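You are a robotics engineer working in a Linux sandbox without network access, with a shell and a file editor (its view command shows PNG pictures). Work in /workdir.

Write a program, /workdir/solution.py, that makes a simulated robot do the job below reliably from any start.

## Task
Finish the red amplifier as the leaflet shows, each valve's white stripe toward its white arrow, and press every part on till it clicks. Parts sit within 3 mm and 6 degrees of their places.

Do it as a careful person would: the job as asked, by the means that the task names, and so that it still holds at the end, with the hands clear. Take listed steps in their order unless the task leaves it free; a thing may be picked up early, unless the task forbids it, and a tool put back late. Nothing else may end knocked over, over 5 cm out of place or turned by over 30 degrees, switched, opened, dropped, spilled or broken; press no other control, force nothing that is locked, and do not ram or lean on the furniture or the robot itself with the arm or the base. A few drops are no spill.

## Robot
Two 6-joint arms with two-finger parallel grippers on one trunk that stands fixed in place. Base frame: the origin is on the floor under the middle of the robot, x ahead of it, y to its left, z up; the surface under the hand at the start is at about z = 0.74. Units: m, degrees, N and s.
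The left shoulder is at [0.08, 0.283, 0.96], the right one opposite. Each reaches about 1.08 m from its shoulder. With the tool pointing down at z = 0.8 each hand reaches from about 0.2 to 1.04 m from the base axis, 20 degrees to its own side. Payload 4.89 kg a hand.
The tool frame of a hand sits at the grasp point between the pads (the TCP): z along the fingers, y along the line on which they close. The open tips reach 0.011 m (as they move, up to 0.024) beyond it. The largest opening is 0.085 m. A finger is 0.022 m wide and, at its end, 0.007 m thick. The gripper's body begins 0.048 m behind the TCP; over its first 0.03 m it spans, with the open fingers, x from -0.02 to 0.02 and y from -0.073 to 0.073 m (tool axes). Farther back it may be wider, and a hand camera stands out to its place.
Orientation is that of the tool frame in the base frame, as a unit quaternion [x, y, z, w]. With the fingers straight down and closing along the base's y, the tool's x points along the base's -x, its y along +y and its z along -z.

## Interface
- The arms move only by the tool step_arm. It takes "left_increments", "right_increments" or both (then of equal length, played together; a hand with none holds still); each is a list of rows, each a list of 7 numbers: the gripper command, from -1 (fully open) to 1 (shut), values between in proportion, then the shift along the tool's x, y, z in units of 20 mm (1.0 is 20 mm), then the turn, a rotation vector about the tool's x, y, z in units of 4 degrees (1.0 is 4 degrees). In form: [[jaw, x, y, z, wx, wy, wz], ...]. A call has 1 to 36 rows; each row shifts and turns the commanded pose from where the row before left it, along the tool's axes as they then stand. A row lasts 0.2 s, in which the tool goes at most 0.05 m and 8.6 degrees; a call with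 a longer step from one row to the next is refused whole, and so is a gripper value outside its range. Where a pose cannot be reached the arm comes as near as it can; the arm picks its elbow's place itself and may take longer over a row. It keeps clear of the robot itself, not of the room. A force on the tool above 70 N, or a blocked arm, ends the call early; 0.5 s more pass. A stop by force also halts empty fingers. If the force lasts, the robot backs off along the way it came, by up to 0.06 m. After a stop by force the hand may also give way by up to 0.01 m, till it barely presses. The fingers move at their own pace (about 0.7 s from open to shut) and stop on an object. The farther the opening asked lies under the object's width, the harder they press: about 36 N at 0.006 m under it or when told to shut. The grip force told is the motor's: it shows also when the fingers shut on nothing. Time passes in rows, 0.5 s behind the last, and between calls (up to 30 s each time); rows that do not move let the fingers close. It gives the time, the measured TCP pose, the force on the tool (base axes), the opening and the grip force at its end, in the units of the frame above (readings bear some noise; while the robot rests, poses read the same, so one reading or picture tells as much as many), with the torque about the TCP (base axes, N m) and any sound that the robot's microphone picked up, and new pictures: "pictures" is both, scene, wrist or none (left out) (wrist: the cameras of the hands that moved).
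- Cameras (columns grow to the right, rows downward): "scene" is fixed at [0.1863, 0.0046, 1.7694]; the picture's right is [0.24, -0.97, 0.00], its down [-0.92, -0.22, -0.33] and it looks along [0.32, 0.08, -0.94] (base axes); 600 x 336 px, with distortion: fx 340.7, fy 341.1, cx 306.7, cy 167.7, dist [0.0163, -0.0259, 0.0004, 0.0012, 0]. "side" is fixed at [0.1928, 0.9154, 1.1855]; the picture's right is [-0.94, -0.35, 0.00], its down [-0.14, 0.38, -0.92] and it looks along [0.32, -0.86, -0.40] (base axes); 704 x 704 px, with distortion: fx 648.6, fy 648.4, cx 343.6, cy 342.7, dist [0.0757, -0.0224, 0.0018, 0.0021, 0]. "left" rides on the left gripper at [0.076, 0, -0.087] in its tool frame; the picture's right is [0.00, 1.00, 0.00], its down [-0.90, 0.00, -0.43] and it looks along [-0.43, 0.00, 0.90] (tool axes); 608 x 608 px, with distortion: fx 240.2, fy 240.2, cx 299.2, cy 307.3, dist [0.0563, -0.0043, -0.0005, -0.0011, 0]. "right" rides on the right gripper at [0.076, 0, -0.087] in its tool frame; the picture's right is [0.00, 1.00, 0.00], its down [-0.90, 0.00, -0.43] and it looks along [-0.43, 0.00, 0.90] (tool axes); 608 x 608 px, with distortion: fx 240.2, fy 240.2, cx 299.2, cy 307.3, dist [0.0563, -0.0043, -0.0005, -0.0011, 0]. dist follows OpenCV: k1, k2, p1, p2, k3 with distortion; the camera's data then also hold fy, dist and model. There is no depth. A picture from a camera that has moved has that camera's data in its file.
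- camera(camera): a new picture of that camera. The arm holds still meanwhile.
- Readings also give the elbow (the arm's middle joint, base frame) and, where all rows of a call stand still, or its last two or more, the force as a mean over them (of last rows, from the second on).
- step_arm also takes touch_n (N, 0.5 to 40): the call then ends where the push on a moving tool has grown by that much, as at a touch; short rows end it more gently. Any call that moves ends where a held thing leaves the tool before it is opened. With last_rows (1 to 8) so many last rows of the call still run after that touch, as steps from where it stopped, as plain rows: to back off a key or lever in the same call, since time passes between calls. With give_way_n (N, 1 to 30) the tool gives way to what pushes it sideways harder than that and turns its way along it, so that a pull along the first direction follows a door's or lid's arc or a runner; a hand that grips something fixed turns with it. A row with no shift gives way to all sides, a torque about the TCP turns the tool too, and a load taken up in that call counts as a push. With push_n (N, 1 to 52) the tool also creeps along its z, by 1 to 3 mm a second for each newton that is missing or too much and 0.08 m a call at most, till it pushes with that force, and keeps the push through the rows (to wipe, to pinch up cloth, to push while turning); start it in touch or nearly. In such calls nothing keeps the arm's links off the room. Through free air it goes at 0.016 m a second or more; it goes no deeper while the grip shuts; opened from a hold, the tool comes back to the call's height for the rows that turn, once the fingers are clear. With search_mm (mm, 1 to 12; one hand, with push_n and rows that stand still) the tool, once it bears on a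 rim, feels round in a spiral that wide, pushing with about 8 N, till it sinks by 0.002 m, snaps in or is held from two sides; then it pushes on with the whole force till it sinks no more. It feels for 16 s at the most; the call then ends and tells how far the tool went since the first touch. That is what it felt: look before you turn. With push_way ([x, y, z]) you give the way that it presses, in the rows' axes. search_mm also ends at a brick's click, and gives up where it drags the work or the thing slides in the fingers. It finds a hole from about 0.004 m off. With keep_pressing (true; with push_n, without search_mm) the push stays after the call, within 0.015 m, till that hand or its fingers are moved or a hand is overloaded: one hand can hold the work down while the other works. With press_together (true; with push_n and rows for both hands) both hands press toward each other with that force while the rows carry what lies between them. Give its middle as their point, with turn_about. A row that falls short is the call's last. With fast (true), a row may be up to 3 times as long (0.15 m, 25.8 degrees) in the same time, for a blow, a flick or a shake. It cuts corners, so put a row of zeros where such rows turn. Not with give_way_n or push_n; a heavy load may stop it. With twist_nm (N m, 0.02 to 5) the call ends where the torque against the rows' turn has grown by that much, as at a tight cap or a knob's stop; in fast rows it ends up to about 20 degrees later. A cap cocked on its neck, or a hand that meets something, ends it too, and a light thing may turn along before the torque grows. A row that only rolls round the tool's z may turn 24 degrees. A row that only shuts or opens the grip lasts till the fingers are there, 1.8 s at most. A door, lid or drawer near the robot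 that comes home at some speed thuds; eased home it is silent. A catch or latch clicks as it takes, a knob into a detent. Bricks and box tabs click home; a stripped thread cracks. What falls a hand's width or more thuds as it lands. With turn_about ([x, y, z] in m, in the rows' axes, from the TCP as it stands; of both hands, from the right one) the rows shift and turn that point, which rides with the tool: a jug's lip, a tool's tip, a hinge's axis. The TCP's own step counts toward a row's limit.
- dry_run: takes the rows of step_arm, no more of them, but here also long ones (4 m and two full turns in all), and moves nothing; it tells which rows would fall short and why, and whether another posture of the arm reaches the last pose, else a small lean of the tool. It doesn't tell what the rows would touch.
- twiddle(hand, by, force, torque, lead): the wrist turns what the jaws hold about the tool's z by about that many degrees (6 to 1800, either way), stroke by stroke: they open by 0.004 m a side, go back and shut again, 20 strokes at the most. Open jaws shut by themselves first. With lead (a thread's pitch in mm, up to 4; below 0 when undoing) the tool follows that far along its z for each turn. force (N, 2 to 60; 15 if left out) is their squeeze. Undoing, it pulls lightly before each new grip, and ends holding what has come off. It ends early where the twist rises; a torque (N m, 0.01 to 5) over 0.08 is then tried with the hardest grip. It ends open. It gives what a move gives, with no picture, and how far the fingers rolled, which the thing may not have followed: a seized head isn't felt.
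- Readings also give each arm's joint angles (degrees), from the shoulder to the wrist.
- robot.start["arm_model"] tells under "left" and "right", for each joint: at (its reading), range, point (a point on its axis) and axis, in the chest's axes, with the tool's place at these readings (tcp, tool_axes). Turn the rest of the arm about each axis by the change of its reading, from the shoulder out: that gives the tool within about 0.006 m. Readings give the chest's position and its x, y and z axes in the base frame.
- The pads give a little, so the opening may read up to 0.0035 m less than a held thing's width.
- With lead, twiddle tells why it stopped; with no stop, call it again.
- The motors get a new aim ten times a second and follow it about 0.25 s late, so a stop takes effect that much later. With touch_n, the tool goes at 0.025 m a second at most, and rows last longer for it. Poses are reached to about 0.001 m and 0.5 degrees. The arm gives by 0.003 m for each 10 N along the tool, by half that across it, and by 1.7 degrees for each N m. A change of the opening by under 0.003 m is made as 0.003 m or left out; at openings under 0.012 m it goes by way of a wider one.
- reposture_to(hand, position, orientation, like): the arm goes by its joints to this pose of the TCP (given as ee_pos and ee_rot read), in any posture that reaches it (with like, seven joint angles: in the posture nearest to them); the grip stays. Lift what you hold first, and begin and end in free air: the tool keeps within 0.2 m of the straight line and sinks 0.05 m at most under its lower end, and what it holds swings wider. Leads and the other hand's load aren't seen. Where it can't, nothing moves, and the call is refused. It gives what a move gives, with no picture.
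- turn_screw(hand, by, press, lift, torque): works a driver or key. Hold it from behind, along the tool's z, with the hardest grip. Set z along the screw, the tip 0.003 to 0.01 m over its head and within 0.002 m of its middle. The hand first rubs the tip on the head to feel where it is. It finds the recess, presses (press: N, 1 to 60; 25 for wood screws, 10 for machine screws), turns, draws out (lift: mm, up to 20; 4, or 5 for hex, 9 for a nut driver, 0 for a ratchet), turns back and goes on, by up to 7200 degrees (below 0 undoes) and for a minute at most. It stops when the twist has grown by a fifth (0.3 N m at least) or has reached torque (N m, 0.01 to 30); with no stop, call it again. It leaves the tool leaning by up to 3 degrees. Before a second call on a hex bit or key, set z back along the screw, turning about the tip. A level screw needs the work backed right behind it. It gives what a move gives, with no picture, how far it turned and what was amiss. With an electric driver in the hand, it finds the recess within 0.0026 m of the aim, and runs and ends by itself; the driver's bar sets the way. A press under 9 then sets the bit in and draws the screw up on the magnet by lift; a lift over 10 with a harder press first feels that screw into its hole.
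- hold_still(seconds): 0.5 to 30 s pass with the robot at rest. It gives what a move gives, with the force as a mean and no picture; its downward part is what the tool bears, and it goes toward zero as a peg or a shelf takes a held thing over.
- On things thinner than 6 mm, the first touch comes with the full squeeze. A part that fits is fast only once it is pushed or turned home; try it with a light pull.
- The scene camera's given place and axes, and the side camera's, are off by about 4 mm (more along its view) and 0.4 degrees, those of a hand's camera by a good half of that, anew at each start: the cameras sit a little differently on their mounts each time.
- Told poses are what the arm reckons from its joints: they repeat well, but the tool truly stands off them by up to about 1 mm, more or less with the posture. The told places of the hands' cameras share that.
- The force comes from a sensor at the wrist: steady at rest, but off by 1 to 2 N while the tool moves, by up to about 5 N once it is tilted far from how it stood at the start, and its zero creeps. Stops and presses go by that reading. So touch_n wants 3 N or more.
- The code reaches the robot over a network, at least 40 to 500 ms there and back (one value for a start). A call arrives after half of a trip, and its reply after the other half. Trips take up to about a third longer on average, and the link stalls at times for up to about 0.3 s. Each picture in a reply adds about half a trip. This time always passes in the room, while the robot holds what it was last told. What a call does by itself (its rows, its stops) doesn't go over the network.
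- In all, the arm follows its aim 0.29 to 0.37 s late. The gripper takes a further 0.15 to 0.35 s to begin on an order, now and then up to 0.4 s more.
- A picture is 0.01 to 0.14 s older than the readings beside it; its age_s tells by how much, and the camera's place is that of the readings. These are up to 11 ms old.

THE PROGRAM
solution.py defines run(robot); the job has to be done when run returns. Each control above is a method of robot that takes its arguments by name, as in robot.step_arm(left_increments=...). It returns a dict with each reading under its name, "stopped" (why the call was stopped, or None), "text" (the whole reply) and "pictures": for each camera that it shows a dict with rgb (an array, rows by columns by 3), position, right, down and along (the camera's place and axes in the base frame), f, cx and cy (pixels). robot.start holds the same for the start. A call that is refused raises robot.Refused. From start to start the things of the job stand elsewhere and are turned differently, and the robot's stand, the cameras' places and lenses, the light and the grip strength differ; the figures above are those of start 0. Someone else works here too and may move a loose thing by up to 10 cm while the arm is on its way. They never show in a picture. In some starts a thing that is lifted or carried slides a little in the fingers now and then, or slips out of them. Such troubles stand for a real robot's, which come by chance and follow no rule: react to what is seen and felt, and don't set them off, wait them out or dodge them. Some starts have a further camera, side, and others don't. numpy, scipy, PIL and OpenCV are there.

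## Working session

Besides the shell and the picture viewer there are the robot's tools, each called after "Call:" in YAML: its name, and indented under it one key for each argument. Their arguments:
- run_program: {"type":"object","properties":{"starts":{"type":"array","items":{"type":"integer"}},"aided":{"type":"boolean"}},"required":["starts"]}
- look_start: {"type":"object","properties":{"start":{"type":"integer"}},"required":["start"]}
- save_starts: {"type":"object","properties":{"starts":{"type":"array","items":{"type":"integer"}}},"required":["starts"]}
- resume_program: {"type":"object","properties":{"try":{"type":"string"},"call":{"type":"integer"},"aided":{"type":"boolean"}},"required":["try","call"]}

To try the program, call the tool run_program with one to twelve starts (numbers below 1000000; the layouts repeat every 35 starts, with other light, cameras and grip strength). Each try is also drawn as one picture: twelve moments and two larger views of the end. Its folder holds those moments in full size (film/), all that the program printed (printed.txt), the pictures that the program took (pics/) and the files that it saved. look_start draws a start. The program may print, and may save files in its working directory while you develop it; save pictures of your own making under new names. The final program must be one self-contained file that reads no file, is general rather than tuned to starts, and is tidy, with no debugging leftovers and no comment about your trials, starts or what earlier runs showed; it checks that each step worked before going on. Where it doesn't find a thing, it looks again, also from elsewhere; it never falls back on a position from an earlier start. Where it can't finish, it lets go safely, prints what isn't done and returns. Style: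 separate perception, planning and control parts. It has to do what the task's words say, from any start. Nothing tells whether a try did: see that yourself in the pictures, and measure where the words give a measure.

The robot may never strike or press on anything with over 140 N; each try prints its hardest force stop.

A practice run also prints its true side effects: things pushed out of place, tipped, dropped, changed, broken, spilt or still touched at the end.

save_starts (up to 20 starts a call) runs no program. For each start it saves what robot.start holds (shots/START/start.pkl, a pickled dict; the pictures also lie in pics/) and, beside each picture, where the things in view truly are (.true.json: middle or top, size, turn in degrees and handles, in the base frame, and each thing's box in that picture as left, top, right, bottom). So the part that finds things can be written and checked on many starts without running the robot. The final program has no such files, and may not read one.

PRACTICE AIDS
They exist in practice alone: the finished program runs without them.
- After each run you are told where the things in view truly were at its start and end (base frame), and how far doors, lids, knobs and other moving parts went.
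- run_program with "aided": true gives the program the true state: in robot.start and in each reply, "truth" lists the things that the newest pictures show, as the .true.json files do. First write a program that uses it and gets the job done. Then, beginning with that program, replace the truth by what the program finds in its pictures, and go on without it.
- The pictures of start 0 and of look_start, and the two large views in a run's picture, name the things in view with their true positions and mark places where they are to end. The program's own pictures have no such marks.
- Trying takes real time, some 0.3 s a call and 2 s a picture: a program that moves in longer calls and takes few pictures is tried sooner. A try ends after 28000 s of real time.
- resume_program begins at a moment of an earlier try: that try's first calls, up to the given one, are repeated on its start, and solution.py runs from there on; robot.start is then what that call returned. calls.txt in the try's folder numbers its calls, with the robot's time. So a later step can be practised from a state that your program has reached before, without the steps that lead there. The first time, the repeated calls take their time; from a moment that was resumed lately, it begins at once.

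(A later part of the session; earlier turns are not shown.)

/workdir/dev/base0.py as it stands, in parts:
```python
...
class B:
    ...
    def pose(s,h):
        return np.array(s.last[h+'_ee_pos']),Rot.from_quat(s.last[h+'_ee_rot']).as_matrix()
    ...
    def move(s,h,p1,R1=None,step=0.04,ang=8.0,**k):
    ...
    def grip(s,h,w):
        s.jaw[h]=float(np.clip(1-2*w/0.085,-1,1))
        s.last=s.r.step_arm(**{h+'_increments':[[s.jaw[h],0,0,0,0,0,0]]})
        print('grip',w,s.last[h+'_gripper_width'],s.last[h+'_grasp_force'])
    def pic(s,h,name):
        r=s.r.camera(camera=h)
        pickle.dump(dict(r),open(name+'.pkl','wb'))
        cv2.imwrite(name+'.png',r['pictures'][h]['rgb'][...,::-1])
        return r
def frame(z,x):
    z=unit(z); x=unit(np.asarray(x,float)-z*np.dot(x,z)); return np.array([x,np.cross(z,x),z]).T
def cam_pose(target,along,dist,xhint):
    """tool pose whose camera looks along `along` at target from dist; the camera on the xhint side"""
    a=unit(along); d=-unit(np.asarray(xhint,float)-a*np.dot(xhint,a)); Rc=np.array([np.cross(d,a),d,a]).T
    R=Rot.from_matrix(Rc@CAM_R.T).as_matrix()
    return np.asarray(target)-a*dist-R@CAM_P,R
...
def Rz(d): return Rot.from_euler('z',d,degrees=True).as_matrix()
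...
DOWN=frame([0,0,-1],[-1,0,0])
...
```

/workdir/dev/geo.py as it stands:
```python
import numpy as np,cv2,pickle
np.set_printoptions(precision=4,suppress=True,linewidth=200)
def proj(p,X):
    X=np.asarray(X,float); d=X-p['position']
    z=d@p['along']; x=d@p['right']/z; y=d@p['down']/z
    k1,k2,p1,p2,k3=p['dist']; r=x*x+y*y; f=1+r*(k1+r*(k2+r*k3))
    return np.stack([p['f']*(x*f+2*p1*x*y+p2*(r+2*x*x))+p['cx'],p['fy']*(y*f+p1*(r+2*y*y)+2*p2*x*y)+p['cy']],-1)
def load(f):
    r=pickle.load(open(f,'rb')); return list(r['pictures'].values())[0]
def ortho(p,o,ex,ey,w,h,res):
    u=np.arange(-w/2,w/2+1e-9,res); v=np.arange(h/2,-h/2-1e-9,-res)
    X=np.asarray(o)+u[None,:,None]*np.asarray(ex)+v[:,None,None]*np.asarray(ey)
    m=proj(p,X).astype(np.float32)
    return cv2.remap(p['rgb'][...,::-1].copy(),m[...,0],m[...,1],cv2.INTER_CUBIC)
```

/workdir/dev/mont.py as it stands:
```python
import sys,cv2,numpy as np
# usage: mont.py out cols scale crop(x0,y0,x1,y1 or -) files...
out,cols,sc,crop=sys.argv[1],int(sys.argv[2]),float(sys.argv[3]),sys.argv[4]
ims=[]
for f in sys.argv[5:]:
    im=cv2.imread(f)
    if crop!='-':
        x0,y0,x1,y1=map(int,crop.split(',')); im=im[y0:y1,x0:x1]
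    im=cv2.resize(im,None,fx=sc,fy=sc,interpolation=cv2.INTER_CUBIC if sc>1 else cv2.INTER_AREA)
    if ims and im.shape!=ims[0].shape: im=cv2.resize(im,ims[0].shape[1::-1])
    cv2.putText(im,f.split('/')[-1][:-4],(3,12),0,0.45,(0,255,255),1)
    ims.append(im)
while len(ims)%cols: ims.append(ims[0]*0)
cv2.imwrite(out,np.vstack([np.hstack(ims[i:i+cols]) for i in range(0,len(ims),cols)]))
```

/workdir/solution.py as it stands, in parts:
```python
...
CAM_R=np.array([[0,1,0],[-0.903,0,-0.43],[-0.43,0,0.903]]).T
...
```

View /tmp/a.png

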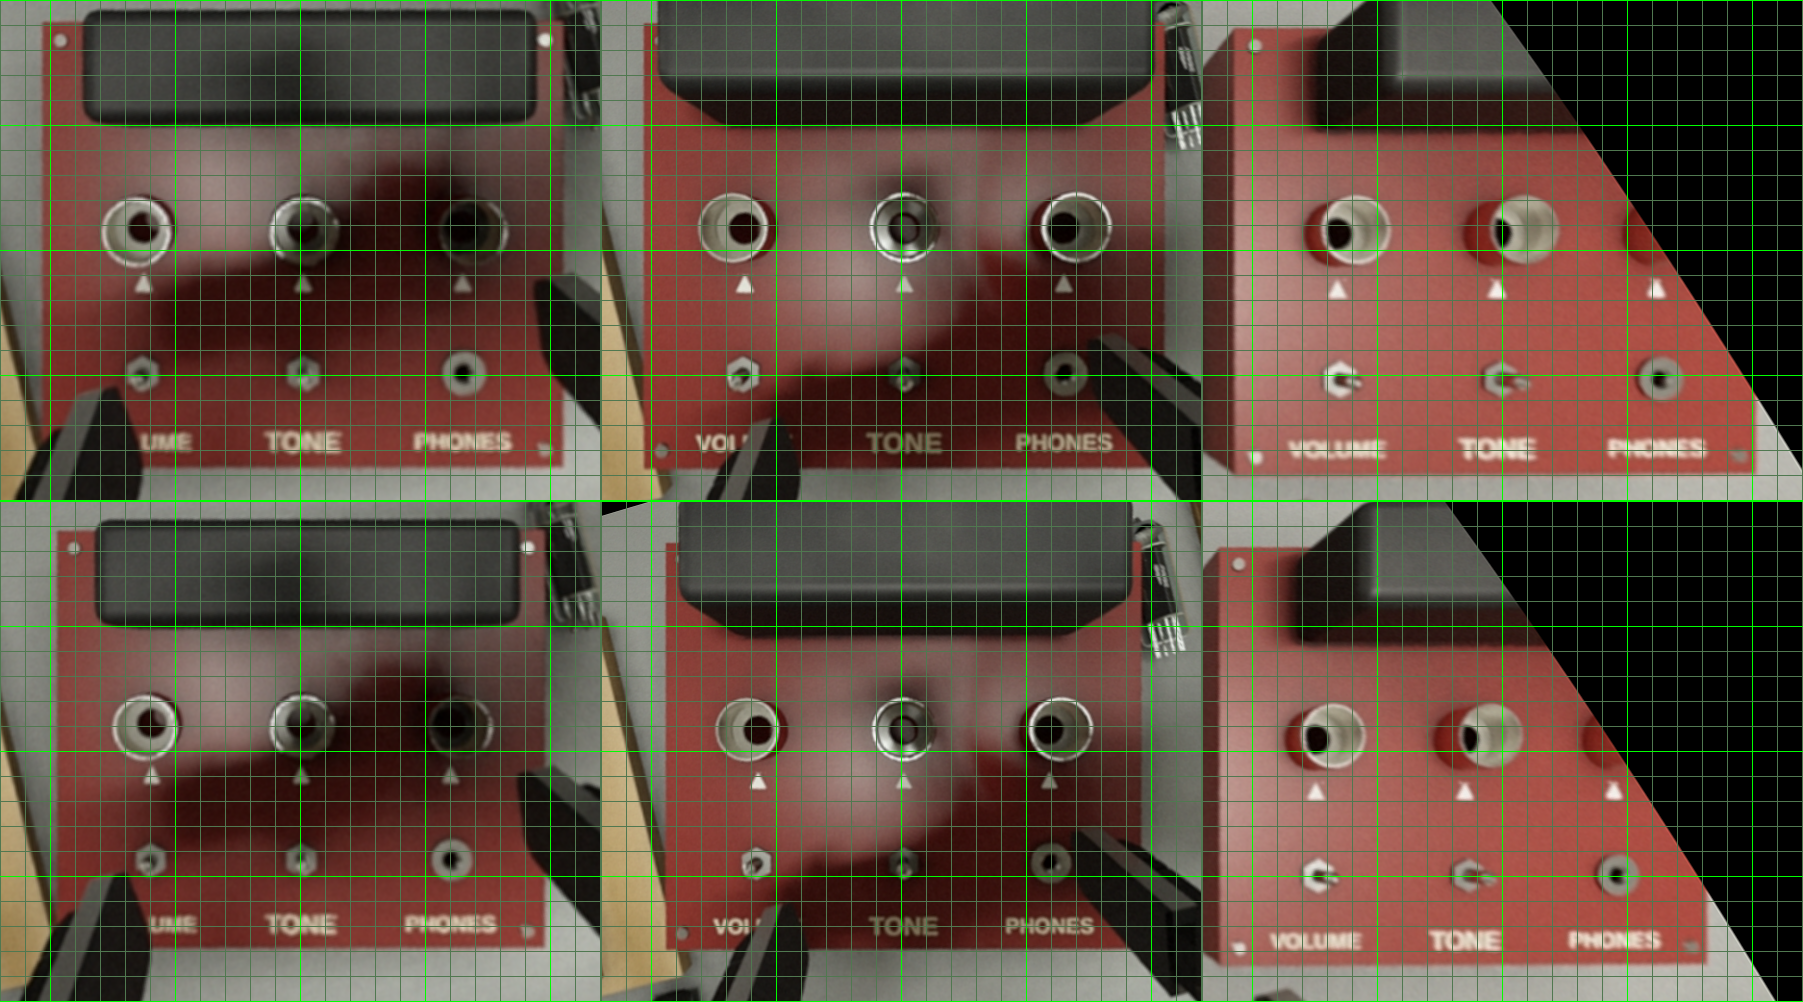

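```bash
cd /workdir/dev && tail -3 ../runs/006_start0/calls.txt; python3 - <<'E'
from geo import *
from scipy.spatial.transform import Rotation as Rot
R0=Rot.from_quat([0.002,0.924,0.382,0.001]).as_matrix(); p0=np.array([0.4997,-0.0117,0.9612])
ims=[]
for i,a in enumerate(range(-180,151,45)):
    p=load(f'../runs/006_start0/roll{i}.pkl'); R=R0@Rot.from_euler('z',a,degrees=True).as_matrix()
    th=np.radians(np.arange(-180,180)); z=np.arange(-0.01,0.07,0.00025)
    n=np.stack([np.cos(th),np.sin(th),0*th],-1)@R.T
    X=p0+n[None]*0.0105+z[:,None,None]*R[:,2]
    m=proj(p,X).astype(np.float32); im=cv2.remap(p['rgb'][...,::-1].copy(),m[...,0],m[...,1],cv2.INTER_CUBIC)
    v=p['position']-X; v/=np.linalg.norm(v,axis=-1,keepdims=True); im[(v*n).sum(-1)<0]=0
    g=im[150:175].mean((0,2)); w=np.where(g>170)[0]
    print(a,w[[0,-1]]-180 if len(w) else None)
    ims.append(im)
cv2.imwrite('/tmp/a.png',np.hstack(ims[4:]))
E
```

```text
46 68.7 s camera
47 71.2 s step_arm
48 71.5 s camera
-180 None
-135 None
-90 None
-45 None
0 None
45 [-40   1]
90 [-43   7]
135 [-38   8]
```

```bash
cd /workdir/dev && cat >> base0.py <<'E'
def brief(b,h,tag=''):
    l=b.last; t=[x for x in l['text'].split('\n') if not x.startswith(('left','right','chest','time'))]
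    print(tag,np.array(l[h+'_ee_pos']),l[h+'_ft_force'],l[h+'_wrist_torque'],l[h+'_gripper_width'],t)
def rel(b,h,d,n=1,**k):
    R=b.pose(h)[1]; v=R.T@np.asarray(d,float)/0.02/n
    b.last=b.r.step_arm(**{h+'_increments':[[b.jaw[h],*map(float,v),0,0,0]]*n},**k)
import sys
_log=open('log.txt','w'); _p=print
def print(*a): _p(*a,file=_log,flush=True)
E
cat > e3.py <<'E'
def run(robot):
    b=B(robot); b.jaw['right']=1
    A=np.array([0.414,-0.003,0.784]); RA=Rz(76)
    b.move('left',[0.5,0.3,1.05],DOWN)
    s=A+RA@[-0.064,0.008,0]
    front=RA@[0,-1,0]
    p,R=b.pose('right')
    def Rt(off): return frame([0,0,-1],Rz(off)@front)@Rz(17)
    b.move('right',s+[0,0,0.17],Rt(60))
    b.move('left',*cam_pose(s+[0,0,0.04],[-0.4,-1,-0.6],0.22,[0,0,1]))
    for off in (60,0):
        b.move('right',s+[0,0,0.10],Rt(off)); b.pic('left',f'l{off}'); b.pic('right',f'r{off}')
        b.move('right',s+[0,0,0.075],Rt(off),step=0.005,touch_n=4); brief(b,'right')
        for i in range(14):
            rel(b,'right',[0,0,-0.002],2); brief(b,'right',i)
            if b.last['right_ft_force'][2]>25: break
        b.pic('left',f'l{off}b'); b.pic('right',f'r{off}b')
        print([t for t in b.last['truth'] if 'tall valve'==t['name']])
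        if off: rel(b,'right',[0,0,0.02],10,touch_n=10); brief(b,'right','up')
    b.grip('right',0.04); rel(b,'right',[0,0,0.06],3); b.pic('left','lend')
    print([t for t in b.last['truth'] if 'tall valve'==t['name']])
E
cat base0.py e3.py > ../solution.py
```

```text
(no output)
```

Call:
resume_program:
  try: "runs/006_start0"
  call: 47
  aided: true

```text
start 0: the program ran to its end; ended at 137 s after 47 calls; force stops 0; side effects: none; picture: runs/007_start0/film.png
truly, at the start (base frame, m): headphone amplifier middle [0.414, -0.003, 0.784], turned 76.0 degrees; short valve middle [0.23, 0.256, 0.751], turned 0.0 degrees; tall valve middle [0.366, 0.146, 0.751], turned -90.0 degrees; tall valve middle [0.432, 0.346, 0.75], turned -7.0 degrees; short valve shield middle [0.594, 0.305, 0.756], turned -162.0 degrees; tall valve shield middle [0.36, 0.475, 0.756], turned 89.0 degrees; tall valve shield middle [0.498, 0.214, 0.77], turned -178.0 degrees; volume knob middle [0.44, -0.249, 0.759], turned -54.0 degrees; tone knob middle [0.525, -0.157, 0.752], turned 85.0 degrees; jack adapter middle [0.475, -0.205, 0.779], turned -90.0 degrees; amplifier leaflet middle [0.699, 0.11, 0.873], turned -95.0 degrees; knob board middle [0.405, -0.205, 0.761], turned -90.0 degrees; recorder case middle [0.485, 0.61, 0.749], turned -90.0 degrees; valve board middle [0.405, 0.255, 0.747], turned -90.0 degrees
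truly, at the end (base frame, m): headphone amplifier middle [0.414, -0.003, 0.784], turned 76.0 degrees; short valve middle [0.23, 0.256, 0.751], turned 0.0 degrees; tall valve middle [0.454, -0.054, 0.794], turned 97.0 degrees; tall valve middle [0.432, 0.346, 0.75], turned -7.0 degrees; short valve shield middle [0.594, 0.305, 0.756], turned -162.0 degrees; tall valve shield middle [0.36, 0.475, 0.756], turned 89.0 degrees; tall valve shield middle [0.498, 0.214, 0.77], turned -178.0 degrees; volume knob middle [0.44, -0.249, 0.759], turned -54.0 degrees; tone knob middle [0.525, -0.157, 0.752], turned 85.0 degrees; jack adapter middle [0.475, -0.205, 0.779], turned -90.0 degrees; valve board middle [0.405, 0.255, 0.747], turned -90.0 degrees; knob board middle [0.405, -0.205, 0.761], turned -90.0 degrees; amplifier leaflet middle [0.699, 0.11, 0.873], turned -95.0 degrees
```

```bash
cd /workdir/runs/007*; pwd; cut -c1-330 log.txt; python3 /workdir/dev/mont.py /tmp/a.png 4 1.5 150,200,450,450 l60.png l60b.png l0b.png lend.png r60.png r60b.png r0.png r0b.png
```

```text
/workdir/runs/007_start0
move left [0.5  0.3  1.05] err [ 0.1  0.  -0.3] 0.53 [-2.1, -6.3, 0.0, 109.7, 103.6, 89.6, -2.0] [-0.1, 0.0, -0.1]
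move right [ 0.3908 -0.0632  0.954 ] err [19.7454  6.5636  1.6   ] 8.55 [27.3, 3.0, 0.0, 117.1, 124.1, 83.3, 175.2] [0.4, 0.2, 0.5]
move left [0.4317 0.0392 0.8497] err [-0.7878  1.3305 -0.87  ] 0.43 [2.7, 36.6, 0.0, 113.2, 70.6, 19.8, 10.1] [0.2, 0.2, -0.6]
move right [ 0.3908 -0.0632  0.884 ] err [17.7454  2.9636 59.    ] 7.47 [27.4, 3.8, 0.0, 118.1, 125.2, 84.1, 175.3] [0.4, -0.3, 0.4]
move right [ 0.3908 -0.0632  0.859 ] err [15.5454  1.1636 70.2   ] 6.65 [27.7, 4.9, 0.0, 118.9, 126.5, 84.8, 175.6] [0.1, 0.0, 0.5]
 [ 0.4063 -0.062   0.9292] [0.1, 0.0, 0.5] [0.02, 0.02, 0.0] 0.0204 []
0 [ 0.4065 -0.0621  0.9272] [0.1, -0.3, 0.3] [0.06, 0.02, 0.01] 0.0204 []
1 [ 0.4066 -0.062   0.9251] [-0.3, -0.7, 0.6] [0.1, -0.03, -0.01] 0.0204 []
2 [ 0.4064 -0.0621  0.9234] [-0.2, -0.3, 0.8] [0.05, -0.02, -0.02] 0.0204 []
3 [ 0.4066 -0.0619  0.9214] [0.3, 0.0, 0.9] [0.01, 0.04, 0.0] 0.0204 []
4 [ 0.4055 -0.062   0.919 ] [0.1, 0.2, 1.0] [-0.02, 0.0, 0.0] 0.0204 []
5 [ 0.4057 -0.063   0.9171] [-0.3, -0.1, 0.2] [0.03, -0.03, 0.0] 0.0204 []
6 [ 0.4056 -0.0629  0.9155] [0.1, 0.0, 0.3] [0.02, 0.0, 0.01] 0.0204 []
7 [ 0.4057 -0.0629  0.9133] [0.1, -0.4, 0.6] [0.09, 0.02, 0.0] 0.0204 []
8 [ 0.4058 -0.0628  0.9113] [0.4, -0.4, 1.1] [0.07, 0.05, 0.01] 0.0204 []
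9 [ 0.406  -0.0628  0.909 ] [0.2, -0.4, 0.5] [0.07, 0.03, 0.01] 0.0204 []
10 [ 0.4059 -0.0626  0.907 ] [0.1, -0.3, 0.9] [0.01, 0.0, 0.0] 0.0204 []
11 [ 0.4058 -0.0628  0.9051] [-0.5, 0.0, 0.5] [0.02, -0.07, -0.01] 0.0204 []
12 [ 0.4059 -0.0628  0.903 ] [-0.3, 0.1, 0.9] [-0.01, -0.03, -0.02] 0.0204 []
13 [ 0.406  -0.0627  0.901 ] [-0.3, -0.2, 1.0] [0.02, -0.04, -0.02] 0.0204 []
[{'name': 'tall valve', 'centre': [0.406, -0.06, 0.87], 'size': [0.021, 0.021, 0.071], 'yaw': 134.0, 'tilt': 6, 'foot_top_z': [0.833, 0.907]}, {'name': 'tall valve', 'centre': [0.432, 0.346, 0.75], 'size': [0.021, 0.021, 0.071], 'yaw': -7.0, 'tilt': 90, 'foot_top_z': [0.74, 0.761]}]
up [ 0.4048 -0.0633  0.9209] [0.2, -0.8, -0.2] [0.12, 0.05, -0.03] 0.0204 []
move right [ 0.3908 -0.0632  0.884 ] err [15.3454 -0.6364 36.8   ] 63.47 [27.5, 5.4, 0.0, 119.8, 127.9, 84.8, 175.4] [-0.2, -0.4, 0.0]
move right [ 0.3908 -0.0632  0.859 ] err [15.5454 -1.6364 62.    ] 63.51 [27.1, 5.2, 0.0, 120.1, 128.1, 84.3, 175.0] [0.2, -0.3, 0.0]
 [ 0.4063 -0.0648  0.921 ] [0.2, -0.3, 0.0] [0.06, 0.05, -0.03] 0.0204 []
0 [ 0.4064 -0.0647  0.9188] [0.3, -0.1, -0.1] [0.03, 0.06, -0.01] 0.0204 []
1 [ 0.4063 -0.0648  0.9166] [0.1, 0.0, 0.6] [0.0, 0.02, -0.02] 0.0204 []
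2 [ 0.4063 -0.0647  0.9147] [-0.1, 0.0, 0.4] [0.0, 0.0, -0.03] 0.0204 []
3 [ 0.4053 -0.065   0.9127] [0.2, -0.7, 0.5] [0.12, 0.04, -0.01] 0.0204 []
4 [ 0.4053 -0.0649  0.9104] [0.5, -0.7, 0.5] [0.09, 0.06, 0.0] 0.0204 []
5 [ 0.4056 -0.0648  0.9085] [0.6, 0.1, 0.4] [-0.01, 0.1, -0.01] 0.0204 []
6 [ 0.4055 -0.0661  0.9064] [0.3, -0.1, 0.6] [0.02, 0.06, -0.02] 0.0204 []
7 [ 0.4057 -0.0657  0.9041] [-0.1, -0.2, 1.0] [0.03, 0.01, 0.0] 0.0204 []
8 [ 0.4056 -0.0659  0.9022] [-0.4, -0.3, 1.1] [0.04, -0.05, -0.01] 0.0204 []
9 [ 0.4059 -0.0658  0.8999] [0.2, -0.6, 0.9] [0.08, 0.03, -0.01] 0.0204 []
10 [ 0.4057 -0.0657  0.898 ] [-0.1, -0.4, 0.2] [0.05, 0.0, -0.02] 0.0204 []
11 [ 0.4058 -0.0658  0.8961] [0.4, -0.3, 0.8] [0.04, 0.05, -0.01] 0.0204 []
12 [ 0.4059 -0.0659  0.8939] [0.2, -0.3, 1.0] [0.04, 0.03, 0.0] 0.0204 []
13 [ 0.4057 -0.0658  0.8919] [0.1, -0.5, 0.8] [0.08, 0.02, 0.01] 0.0204 []
[{'name': 'tall valve', 'centre': [0.406, -0.062, 0.861], 'size': [0.021, 0.021, 0.071], 'yaw': 135.0, 'tilt': 6, 'foot_top_z': [0.824, 0.898]}, {'name': 'tall valve', 'centre': [0.432, 0.346, 0.75], 'size': [0.021, 0.021, 0.071], 'yaw': -7.0, 'tilt': 90, 'foot_top_z': [0.74, 0.761]}]
grip 0.04 0.04 0.1
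[{'name': 'tall valve', 'centre': [0.454, -0.054, 0.794], 'size': [0.021, 0.021, 0.071], 'yaw': 97.0, 'tilt': 90, 'foot_top_z': [0.779, 0.808]}, {'name': 'tall valve', 'centre': [0.432, 0.346, 0.75], 'size': [0.021, 0.021, 0.071], 'yaw': -7.0, 'tilt': 90, 'foot_top_z': [0.74, 0.761]}]
```

View /tmp/a.png

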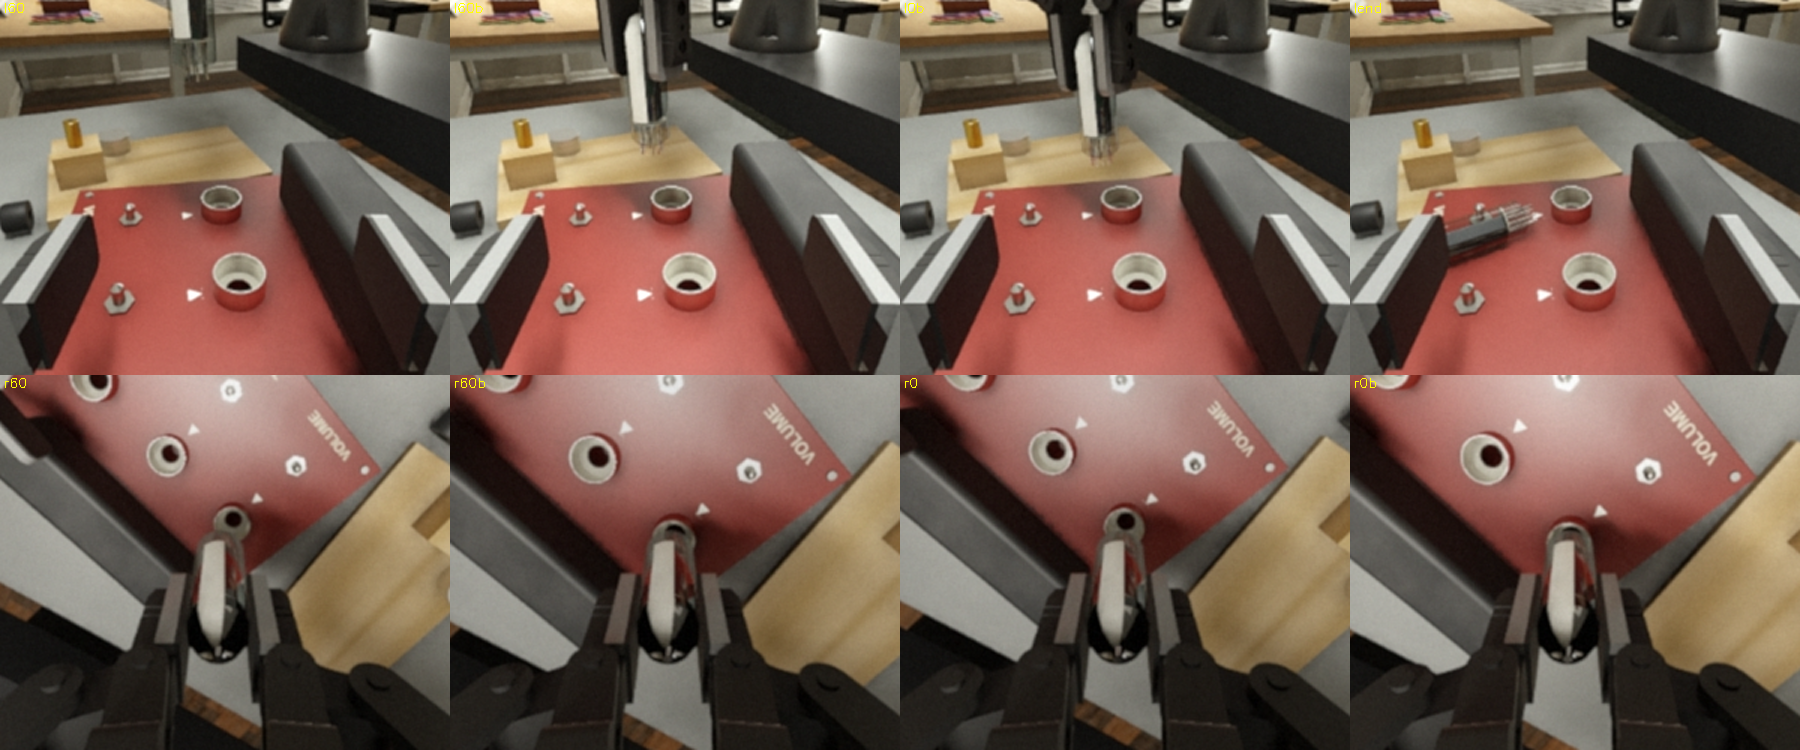

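```bash
mkdir -p /workdir/dev/src && cd /workdir/dev && cat > base1.py <<'E'
import numpy as np, cv2, pickle
from scipy.spatial.transform import Rotation as Rot
np.set_printoptions(precision=4, suppress=True, linewidth=200)
_log=open('log.txt','w'); _p=print
def print(*a): _p(*a,file=_log,flush=True)
UP=np.array([0,0,1.])
def unit(v):
    v=np.asarray(v,float); return v/np.linalg.norm(v,axis=-1,keepdims=True)
def turn(axis,deg): return Rot.from_rotvec(unit(axis)*np.radians(deg)).as_matrix()
def Rz(d): return turn(UP,d)
def Rx(d): return turn([1,0,0],d)
def Ry(d): return turn([0,1,0],d)
def frame(z,x):
    z=unit(z); x=unit(np.asarray(x,float)-z*np.dot(x,z)); return np.array([x,np.cross(z,x),z]).T
CAM_P=np.array([0.0757,0,-0.087]); CAM_R=frame([-0.4305,0,0.9026],[0,1,0])
DOWN=frame([0,0,-1],[-1,0,0])
def reach(w): return 0.011+np.sqrt(0.0575**2-(w/2-0.0057)**2)-0.044
def cam_pose(target,along,dist,xhint):
    a=unit(along); d=-unit(np.asarray(xhint,float)-a*np.dot(xhint,a)); Rc=np.array([np.cross(d,a),d,a]).T
    R=Rc@CAM_R.T
    return np.asarray(target)-a*dist-R@CAM_P,R
def wrist(h,p,z):
    s=1 if h=='left' else -1
    W=p-0.242*z-[0.06,0.42*s,0.96]
    hd=np.arctan2(W[1],W[0])+s*np.arcsin(0.134/np.hypot(W[0],W[1]))
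    a=np.array([-np.sin(hd),np.cos(hd),0]); return W,hd,a,unit(np.cross(z,a))
def ik(h,p,R):
    s=1 if h=='left' else -1; z=R[:,2]
    W,hd,a,e=wrist(h,p,z); u=np.array([a[1],-a[0],0]); P=W-0.1*e; r=P@u
    el=np.arccos(np.clip((r*r+P[2]**2-0.425**2-0.392**2)/(2*0.425*0.392),-1,1))
    sh=np.arctan2(r,P[2])-np.arctan2(0.392*np.sin(el),0.425+0.392*np.cos(el))
    return np.degrees([-s*hd,sh,el,sh+el+np.pi/2-np.arctan2(e@u,e[2]),np.arccos(-s*z@a),s*np.arctan2(np.cross(e,R[:,0])@z,-e@R[:,0])])
def with_roll(h,p,z,roll):
    s=1 if h=='left' else -1
    return frame(z,turn(-z,s*roll)@-wrist(h,p,z)[3])
class B:
    def __init__(s,robot):
        s.r=robot; s.last=robot.start; s.jaw={h:(-1 if s.last[h+'_grasp_force']<3 else 1) for h in('left','right')}
        s.cmd={h:s.pose(h) for h in s.jaw}
    def pose(s,h):
        return np.array(s.last[h+'_ee_pos']),Rot.from_quat(s.last[h+'_ee_rot']).as_matrix()
    def play(s,h,poses,**k):
        rows=[]; p,R=s.cmd[h]
        for p1,R1 in poses:
            rows.append([float(x) for x in (s.jaw[h],*(R.T@(p1-p)/0.02),*(Rot.from_matrix(R.T@R1).as_rotvec(degrees=True)/4))]); p,R=p1,R1
        s.cmd[h]=(p,R)
        for i in range(0,len(rows),36):
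            s.last=s.r.step_arm(**{h+'_increments':rows[i:i+36]},**k)
            if s.last['stopped'] or 'push_n' in k: s.cmd[h]=s.pose(h); break
    def move(s,h,p1,R1=None,step=0.04,ang=8.0,quiet=False,**k):
        p0,R0=s.cmd[h]; p1=np.asarray(p1,float)
        if R1 is None: R1=R0
        q0,q1=ik(h,p0,R0)[5],ik(h,p1,R1)[5]
        n=max(1,int(np.ceil(np.linalg.norm(p1-p0)/step)))
        while True:
            P=[]
            for t in np.arange(1,n+1)/n:
                p=p0+t*(p1-p0); P.append((p,with_roll(h,p,unit(R0[:,2]*(1-t)+t*R1[:,2]),q0+t*(q1-q0))))
            Rs=[R0]+[x[1] for x in P]
            if max(np.degrees(Rot.from_matrix(a.T@b).magnitude()) for a,b in zip(Rs,Rs[1:]))<ang: break
            n+=1
        s.play(h,P,**k)
        p,R=s.pose(h)
        if not quiet: print('move',h,p1,'err',((p-p1)*1000).round(1),Rot.from_matrix(R1.T@R).as_rotvec(degrees=True).round(2),(ik(h,p,R)-np.delete(s.last[h+'_joint angles'],2)).round(1),'q6',round(q1),s.last['stopped'] or '')
    def rel(s,h,d,n=1,**k):
        p,R=s.cmd[h]; s.play(h,[(p+np.asarray(d)*(i+1)/n,R) for i in range(n)],**k)
    def grip(s,h,w):
        s.jaw[h]=float(np.clip(1-2*w/0.085,-1,1)); s.play(h,[s.cmd[h]])
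        print('grip',w,s.last[h+'_gripper_width'],s.last[h+'_grasp_force'])
    def pic(s,h,name):
        r=s.r.camera(camera=h); r['readings']={k:v for k,v in s.last.items() if k!='pictures'}
        pickle.dump(dict(r),open(name+'.pkl','wb'))
        cv2.imwrite(name+'.png',r['pictures'][h]['rgb'][...,::-1]); s.truth=r.get('truth')
        return r
    def brief(s,h,tag=''):
        l=s.last; t=[x for x in l['text'].split('\n') if not x.startswith(('left_','right_','chest','time','left joints','right joints'))]
        print(tag,np.array(l[h+'_ee_pos']),l[h+'_ft_force'],l[h+'_wrist_torque'],l[h+'_gripper_width'],*t)
    def tr(s,name): print([(t['centre'],t['yaw'],t['tilt']) for t in s.truth if t['name']==name])
E
cat > e3.py <<'E'
def run(robot):
    b=B(robot)
    A=np.array([0.414,-0.003,0.784]); RA=Rz(76)
    b.move('left',[0.5,0.3,1.05],DOWN)
    s=A+RA@[-0.064,0.008,0]
    front=RA@[0,-1,0]
    def Rt(off): return frame([0,0,-1],Rz(off)@front)@Rz(17)
    b.move('right',s+[0,0,0.17],Rt(-40))
    b.move('left',*cam_pose(s+[0,0,0.04],[0,-1,-0.6],0.26,[0,0,1]))
    for off in (-40,0):
        b.move('right',s+[0,0,0.10],Rt(off)); b.pic('left',f'l{off}'); b.pic('right',f'r{off}')
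        b.move('right',s+[0,0,0.06],Rt(off),step=0.005,touch_n=4); b.brief('right')
        for i in range(14):
            b.rel('right',[0,0,-0.0015],2); b.brief('right',i)
            if b.last['right_ft_force'][2]>25: break
        b.pic('left',f'l{off}b'); b.pic('right',f'r{off}b')
        b.tr('tall valve')
        if off: b.rel('right',[0,0,0.03],10); b.brief('right','up')
    b.grip('right',0.04); b.rel('right',[0,0,0.06],3); b.pic('left','lend')
    b.tr('tall valve')
E
cat base1.py e3.py > ../solution.py
```

```text
(no output)
```

Call:
resume_program:
  try: "runs/006_start0"
  call: 47
  aided: true

```text
start 0: the program ran to its end; ended at 131 s after 35 calls; force stops 0; side effects: none; picture: runs/008_start0/film.png
truly, at the start (base frame, m): headphone amplifier middle [0.414, -0.003, 0.784], turned 76.0 degrees; short valve middle [0.23, 0.256, 0.751], turned 0.0 degrees; tall valve middle [0.366, 0.146, 0.751], turned -90.0 degrees; tall valve middle [0.432, 0.346, 0.75], turned -7.0 degrees; short valve shield middle [0.594, 0.305, 0.756], turned -162.0 degrees; tall valve shield middle [0.36, 0.475, 0.756], turned 89.0 degrees; tall valve shield middle [0.498, 0.214, 0.77], turned -178.0 degrees; volume knob middle [0.44, -0.249, 0.759], turned -54.0 degrees; tone knob middle [0.525, -0.157, 0.752], turned 85.0 degrees; jack adapter middle [0.475, -0.205, 0.779], turned -90.0 degrees; amplifier leaflet middle [0.699, 0.11, 0.873], turned -95.0 degrees; knob board middle [0.405, -0.205, 0.761], turned -90.0 degrees; recorder case middle [0.485, 0.61, 0.749], turned -90.0 degrees; valve board middle [0.405, 0.255, 0.747], turned -90.0 degrees
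truly, at the end (base frame, m): headphone amplifier middle [0.414, -0.003, 0.784], turned 76.0 degrees; short valve middle [0.23, 0.256, 0.751], turned 0.0 degrees; tall valve middle [0.392, -0.063, 0.812], turned 71.0 degrees; tall valve middle [0.432, 0.346, 0.75], turned -7.0 degrees; short valve shield middle [0.594, 0.305, 0.756], turned -162.0 degrees; tall valve shield middle [0.36, 0.475, 0.756], turned 89.0 degrees; tall valve shield middle [0.498, 0.214, 0.77], turned -178.0 degrees; volume knob middle [0.44, -0.249, 0.759], turned -54.0 degrees; tone knob middle [0.525, -0.157, 0.752], turned 85.0 degrees; jack adapter middle [0.475, -0.205, 0.779], turned -90.0 degrees; knob board middle [0.405, -0.205, 0.761], turned -90.0 degrees; valve board middle [0.405, 0.255, 0.747], turned -90.0 degrees; amplifier leaflet middle [0.699, 0.11, 0.873], turned -95.0 degrees
```

```bash
cd /workdir/runs/008*; pwd; cut -c1-250 log.txt; python3 /workdir/dev/mont.py /tmp/a.png 4 1.5 150,200,450,450 l-40.png l-40b.png l0b.png lend.png r-40.png r-40b.png r0.png r0b.png
```

```text
/workdir/runs/008_start0
move left [0.5  0.3  1.05] err [-0.2  0.4 -0.3] [ 0.46  0.   -0.11] [-0.   0.1 -0.1 -0.   0.   0.1] q6 -2 
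move right [ 0.3908 -0.0632  0.954 ] err [ 0.1 -0.1  0.8] [ 0.12 -0.23 -0.28] [-0.  -0.  -0.  -0.1  0.  -0. ] q6 -78 
move left [0.3908 0.0804 0.8741] err [-0.1  0.5 -0.7] [0.23 0.42 0.1 ] [-0.1  0.1 -0.  -0.4 -0.1 -0.4] q6 41 
move right [ 0.3908 -0.0632  0.884 ] err [0.6 0.1 0.9] [ 0.19 -0.13 -0.22] [ 0.  -0.  -0.1 -0.1  0.1 -0. ] q6 -78 
move right [ 0.3908 -0.0632  0.844 ] err [0.4 0.1 0.4] [ 0.19 -0.13 -0.22] [ 0.   0.   0.   0.1  0.1 -0. ] q6 -78 
 [ 0.3912 -0.0631  0.8444] [0.6, -0.4, 0.9] [0.06, 0.06, 0.0] 0.0204
0 [ 0.3913 -0.063   0.844 ] [-0.3, -0.6, 3.6] [0.03, 0.04, -0.01] 0.0204
1 [ 0.3914 -0.0629  0.8439] [-0.8, -1.3, 8.7] [0.0, 0.11, -0.01] 0.0204
2 [ 0.3913 -0.0629  0.8439] [0.1, -1.2, 10.6] [0.0, 0.01, -0.02] 0.0204
3 [ 0.3917 -0.0628  0.8439] [-1.2, -2.0, 15.5] [-0.02, 0.01, -0.01] 0.0204
4 [ 0.3917 -0.0627  0.8438] [-1.5, -2.1, 18.4] [-0.08, 0.01, 0.0] 0.0204
5 [ 0.3917 -0.0627  0.8438] [-1.6, -2.6, 20.7] [-0.08, 0.08, -0.01] 0.0204
6 [ 0.3915 -0.0626  0.8423] [-2.0, -2.0, 22.3] [-0.1, 0.11, -0.01] 0.0204
7 [ 0.3915 -0.0626  0.8423] [-2.7, -3.5, 26.3] [-0.08, 0.15, 0.01] 0.0204
[([0.392, -0.062, 0.811], 31.0, 0), ([0.432, 0.346, 0.75], -7.0, 90)]
up [ 0.391  -0.0628  0.8624] [0.1, 0.0, -0.4] [0.01, 0.04, -0.02] 0.0204
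move right [ 0.3908 -0.0632  0.884 ] err [0.2 0.4 0.8] [ 0.19 -0.17 -0.15] [-0.   0.  -0.  -0.   0.1 -0.1] q6 -118 
move right [ 0.3908 -0.0632  0.844 ] err [0.3 0.4 0.4] [ 0.22 -0.06 -0.04] [ 0.  -0.1  0.   0.1  0.  -0. ] q6 -118 
 [ 0.3911 -0.0628  0.8444] [1.0, -0.4, 0.9] [0.0, 0.06, 0.0] 0.0204
0 [ 0.3912 -0.0628  0.8437] [0.2, -0.6, 1.4] [0.05, 0.02, 0.01] 0.0204
1 [ 0.3913 -0.0627  0.8436] [-0.6, -1.1, 6.1] [0.04, 0.04, 0.01] 0.0204
2 [ 0.3915 -0.0626  0.8436] [-0.9, -1.3, 8.8] [0.0, 0.06, 0.02] 0.0204
3 [ 0.3917 -0.0625  0.8435] [-1.7, -2.1, 14.1] [-0.06, 0.17, 0.02] 0.0204
4 [ 0.3916 -0.0626  0.8434] [-0.7, -2.4, 16.2] [-0.03, 0.08, 0.02] 0.0204
5 [ 0.3916 -0.0626  0.8434] [-1.3, -2.7, 21.3] [-0.09, 0.1, 0.01] 0.0204
6 [ 0.3914 -0.063   0.8424] [-2.6, -3.8, 22.7] [-0.09, 0.1, 0.0] 0.0204 heard: snap
7 [ 0.3914 -0.063   0.8424] [-5.6, -4.3, 27.9] [-0.14, 0.14, -0.07] 0.0204
[([0.392, -0.063, 0.812], 71.0, 0), ([0.432, 0.346, 0.75], -7.0, 90)]
grip 0.04 0.04 0.2
[([0.392, -0.063, 0.812], 71.0, 0), ([0.432, 0.346, 0.75], -7.0, 90)]
```

View /tmp/a.png

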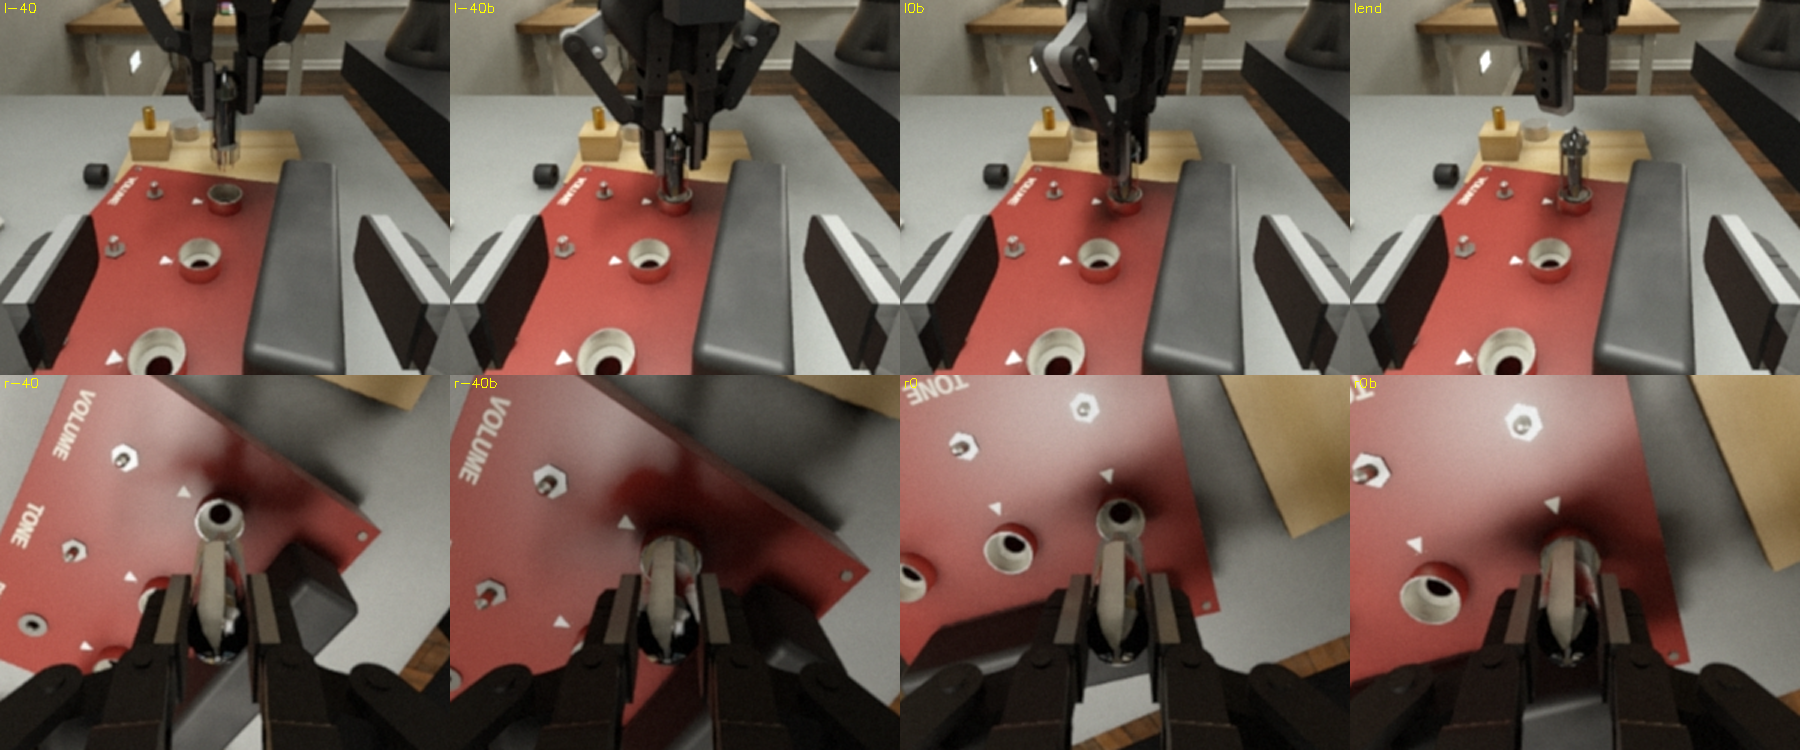

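```bash
cd /workdir/dev && tail -1 ../runs/008_start0/calls.txt; cat > e4.py <<'E'
def press(b,h,tag,name):
    b.rel(h,[0,0,-0.05],10,touch_n=4); b.brief(h,tag+' touch')
    for i in range(25):
        b.rel(h,[0,0,-0.002],2); b.brief(h,i)
        if b.last[h+'_ft_force'][2]>30 or 'snap' in b.last['text']: break
    b.pic(h,tag); b.tr(name)
def run(robot):
    b=B(robot)
    A=np.array([0.4147,-0.003,0.784]); RA=Rz(76); front=RA@[0,-1,0]
    b.move('right',[0.45,-0.3,1.0],DOWN)
    b.rel('left',[0,0.1,0.1],4)
    R=frame([0,0,-1],[0,-1,0])
    b.move('left',[0.498,0.235,0.9],R); b.grip('left',0.045)
    d=reach(0.032)-0.006
    b.move('left',[0.498,0.235,0.77+d],R); b.grip('left',0); b.rel('left',[0,0,0.17],5); b.pic('left','sh_held')
    H=np.array([0.5,0.02,0.95]); zl=unit([0,-1,-1]); ax=unit([0,-1,1])
    b.move('left',H-zl*d,frame(zl,ax))
    tip=H+ax*0.03; Rr=frame(-ax,[-1,0,0])
    b.move('right',tip+ax*0.08,Rr); b.grip('right',0.05); b.pic('right','sh_far')
    b.move('right',tip+ax*reach(0.032),Rr,step=0.02); b.grip('right',0); b.grip('left',0.05)
    b.rel('left',-zl*0.07,3); b.pic('right','sh_r'); b.move('left',[0.45,0.3,1.05],DOWN)
    s=A+RA@[-0.064,0.008,0]; Rt=frame([0,0,-1],[-1,0,0])
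    b.move('right',s+[0,0,0.16],Rt); b.pic('right','sh_over'); b.tr('tall valve shield')
    b.move('right',s+[0,0,0.11],Rt,step=0.005,touch_n=4); b.brief('right')
    press(b,'right','sh','tall valve shield')
    b.grip('right',0.045); b.rel('right',[0,0,0.1],3); b.pic('right','sh_end'); b.tr('tall valve shield')
    # volume knob
    Rt=frame([0,0,-1],-front); Rk=frame([0,0,-1],[0,1,0])
    b.move('right',[0.44,-0.249,0.9],DOWN); b.grip('right',0.05)
    b.move('right',[0.44,-0.249,0.755+reach(0.034)],DOWN); b.grip('right',0); b.rel('right',[0,0,0.16],5); b.pic('right','vk_held'); b.tr('volume knob')
    Rt=frame([0,0,-1],front)
    s=A+RA@[-0.064,-0.05,0]
    b.move('right',s+[0,0,0.15],Rt);b.move('right',s+[0,0,0.055],Rt); b.pic('right','vk_over'); b.tr('volume knob')
    press(b,'right','vk','volume knob')
    b.grip('right',0.045); b.rel('right',[0,0,0.12],3); b.pic('right','vk_end'); b.tr('volume knob')
    # jack
    b.move('right',[0.475,-0.205,0.92],DOWN); b.grip('right',0.03)
    b.move('right',[0.475,-0.205,0.789+reach(0.013)],DOWN); b.grip('right',0); b.rel('right',[0,0,0.14],10); b.pic('right','j_held'); b.tr('jack adapter')
    s=A+RA@[0.064,-0.05,0]
    b.move('right',s+[0,0,0.16],Rt);b.move('right',s+[0,0,0.075],Rt); b.pic('right','j_over'); b.tr('jack adapter')
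    press(b,'right','j','jack adapter')
    b.grip('right',0.03); b.rel('right',[0,0,0.12],3); b.pic('right','j_end'); b.tr('jack adapter')
E
cat base1.py e4.py > ../solution.py
```

```text
82 130.9 s camera
```

Call:
resume_program:
  try: "runs/008_start0"
  call: 81
  aided: true

```text
start 0: the program ran to its end; ended at 289 s after 91 calls; force stops 0; side effects: none; picture: runs/009_start0/film.png
truly, at the start (base frame, m): headphone amplifier middle [0.414, -0.003, 0.784], turned 76.0 degrees; short valve middle [0.23, 0.256, 0.751], turned 0.0 degrees; tall valve middle [0.366, 0.146, 0.751], turned -90.0 degrees; tall valve middle [0.432, 0.346, 0.75], turned -7.0 degrees; short valve shield middle [0.594, 0.305, 0.756], turned -162.0 degrees; tall valve shield middle [0.36, 0.475, 0.756], turned 89.0 degrees; tall valve shield middle [0.498, 0.214, 0.77], turned -178.0 degrees; volume knob middle [0.44, -0.249, 0.759], turned -54.0 degrees; tone knob middle [0.525, -0.157, 0.752], turned 85.0 degrees; jack adapter middle [0.475, -0.205, 0.779], turned -90.0 degrees; amplifier leaflet middle [0.699, 0.11, 0.873], turned -95.0 degrees; knob board middle [0.405, -0.205, 0.761], turned -90.0 degrees; recorder case middle [0.485, 0.61, 0.749], turned -90.0 degrees; valve board middle [0.405, 0.255, 0.747], turned -90.0 degrees
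truly, at the end (base frame, m): headphone amplifier middle [0.414, -0.003, 0.784], turned 76.0 degrees; short valve middle [0.23, 0.256, 0.751], turned 0.0 degrees; tall valve middle [0.391, -0.063, 0.812], turned 71.0 degrees; tall valve middle [0.432, 0.346, 0.75], turned -7.0 degrees; short valve shield middle [0.594, 0.305, 0.756], turned -162.0 degrees; tall valve shield middle [0.36, 0.475, 0.756], turned 89.0 degrees; tall valve shield middle [0.391, -0.063, 0.819], turned 105.0 degrees; volume knob middle [0.448, -0.077, 0.794], turned 120.0 degrees; tone knob middle [0.525, -0.157, 0.752], turned 85.0 degrees; jack adapter middle [0.479, 0.047, 0.782], turned 76.0 degrees; amplifier leaflet middle [0.699, 0.11, 0.873], turned -95.0 degrees; valve board middle [0.405, 0.255, 0.747], turned -90.0 degrees; knob board middle [0.405, -0.205, 0.761], turned -90.0 degrees; recorder foot joint middle [0.33, 0.53, 0.762], turned -90.0 degrees; recorder case middle [0.485, 0.61, 0.749], turned -90.0 degrees
```

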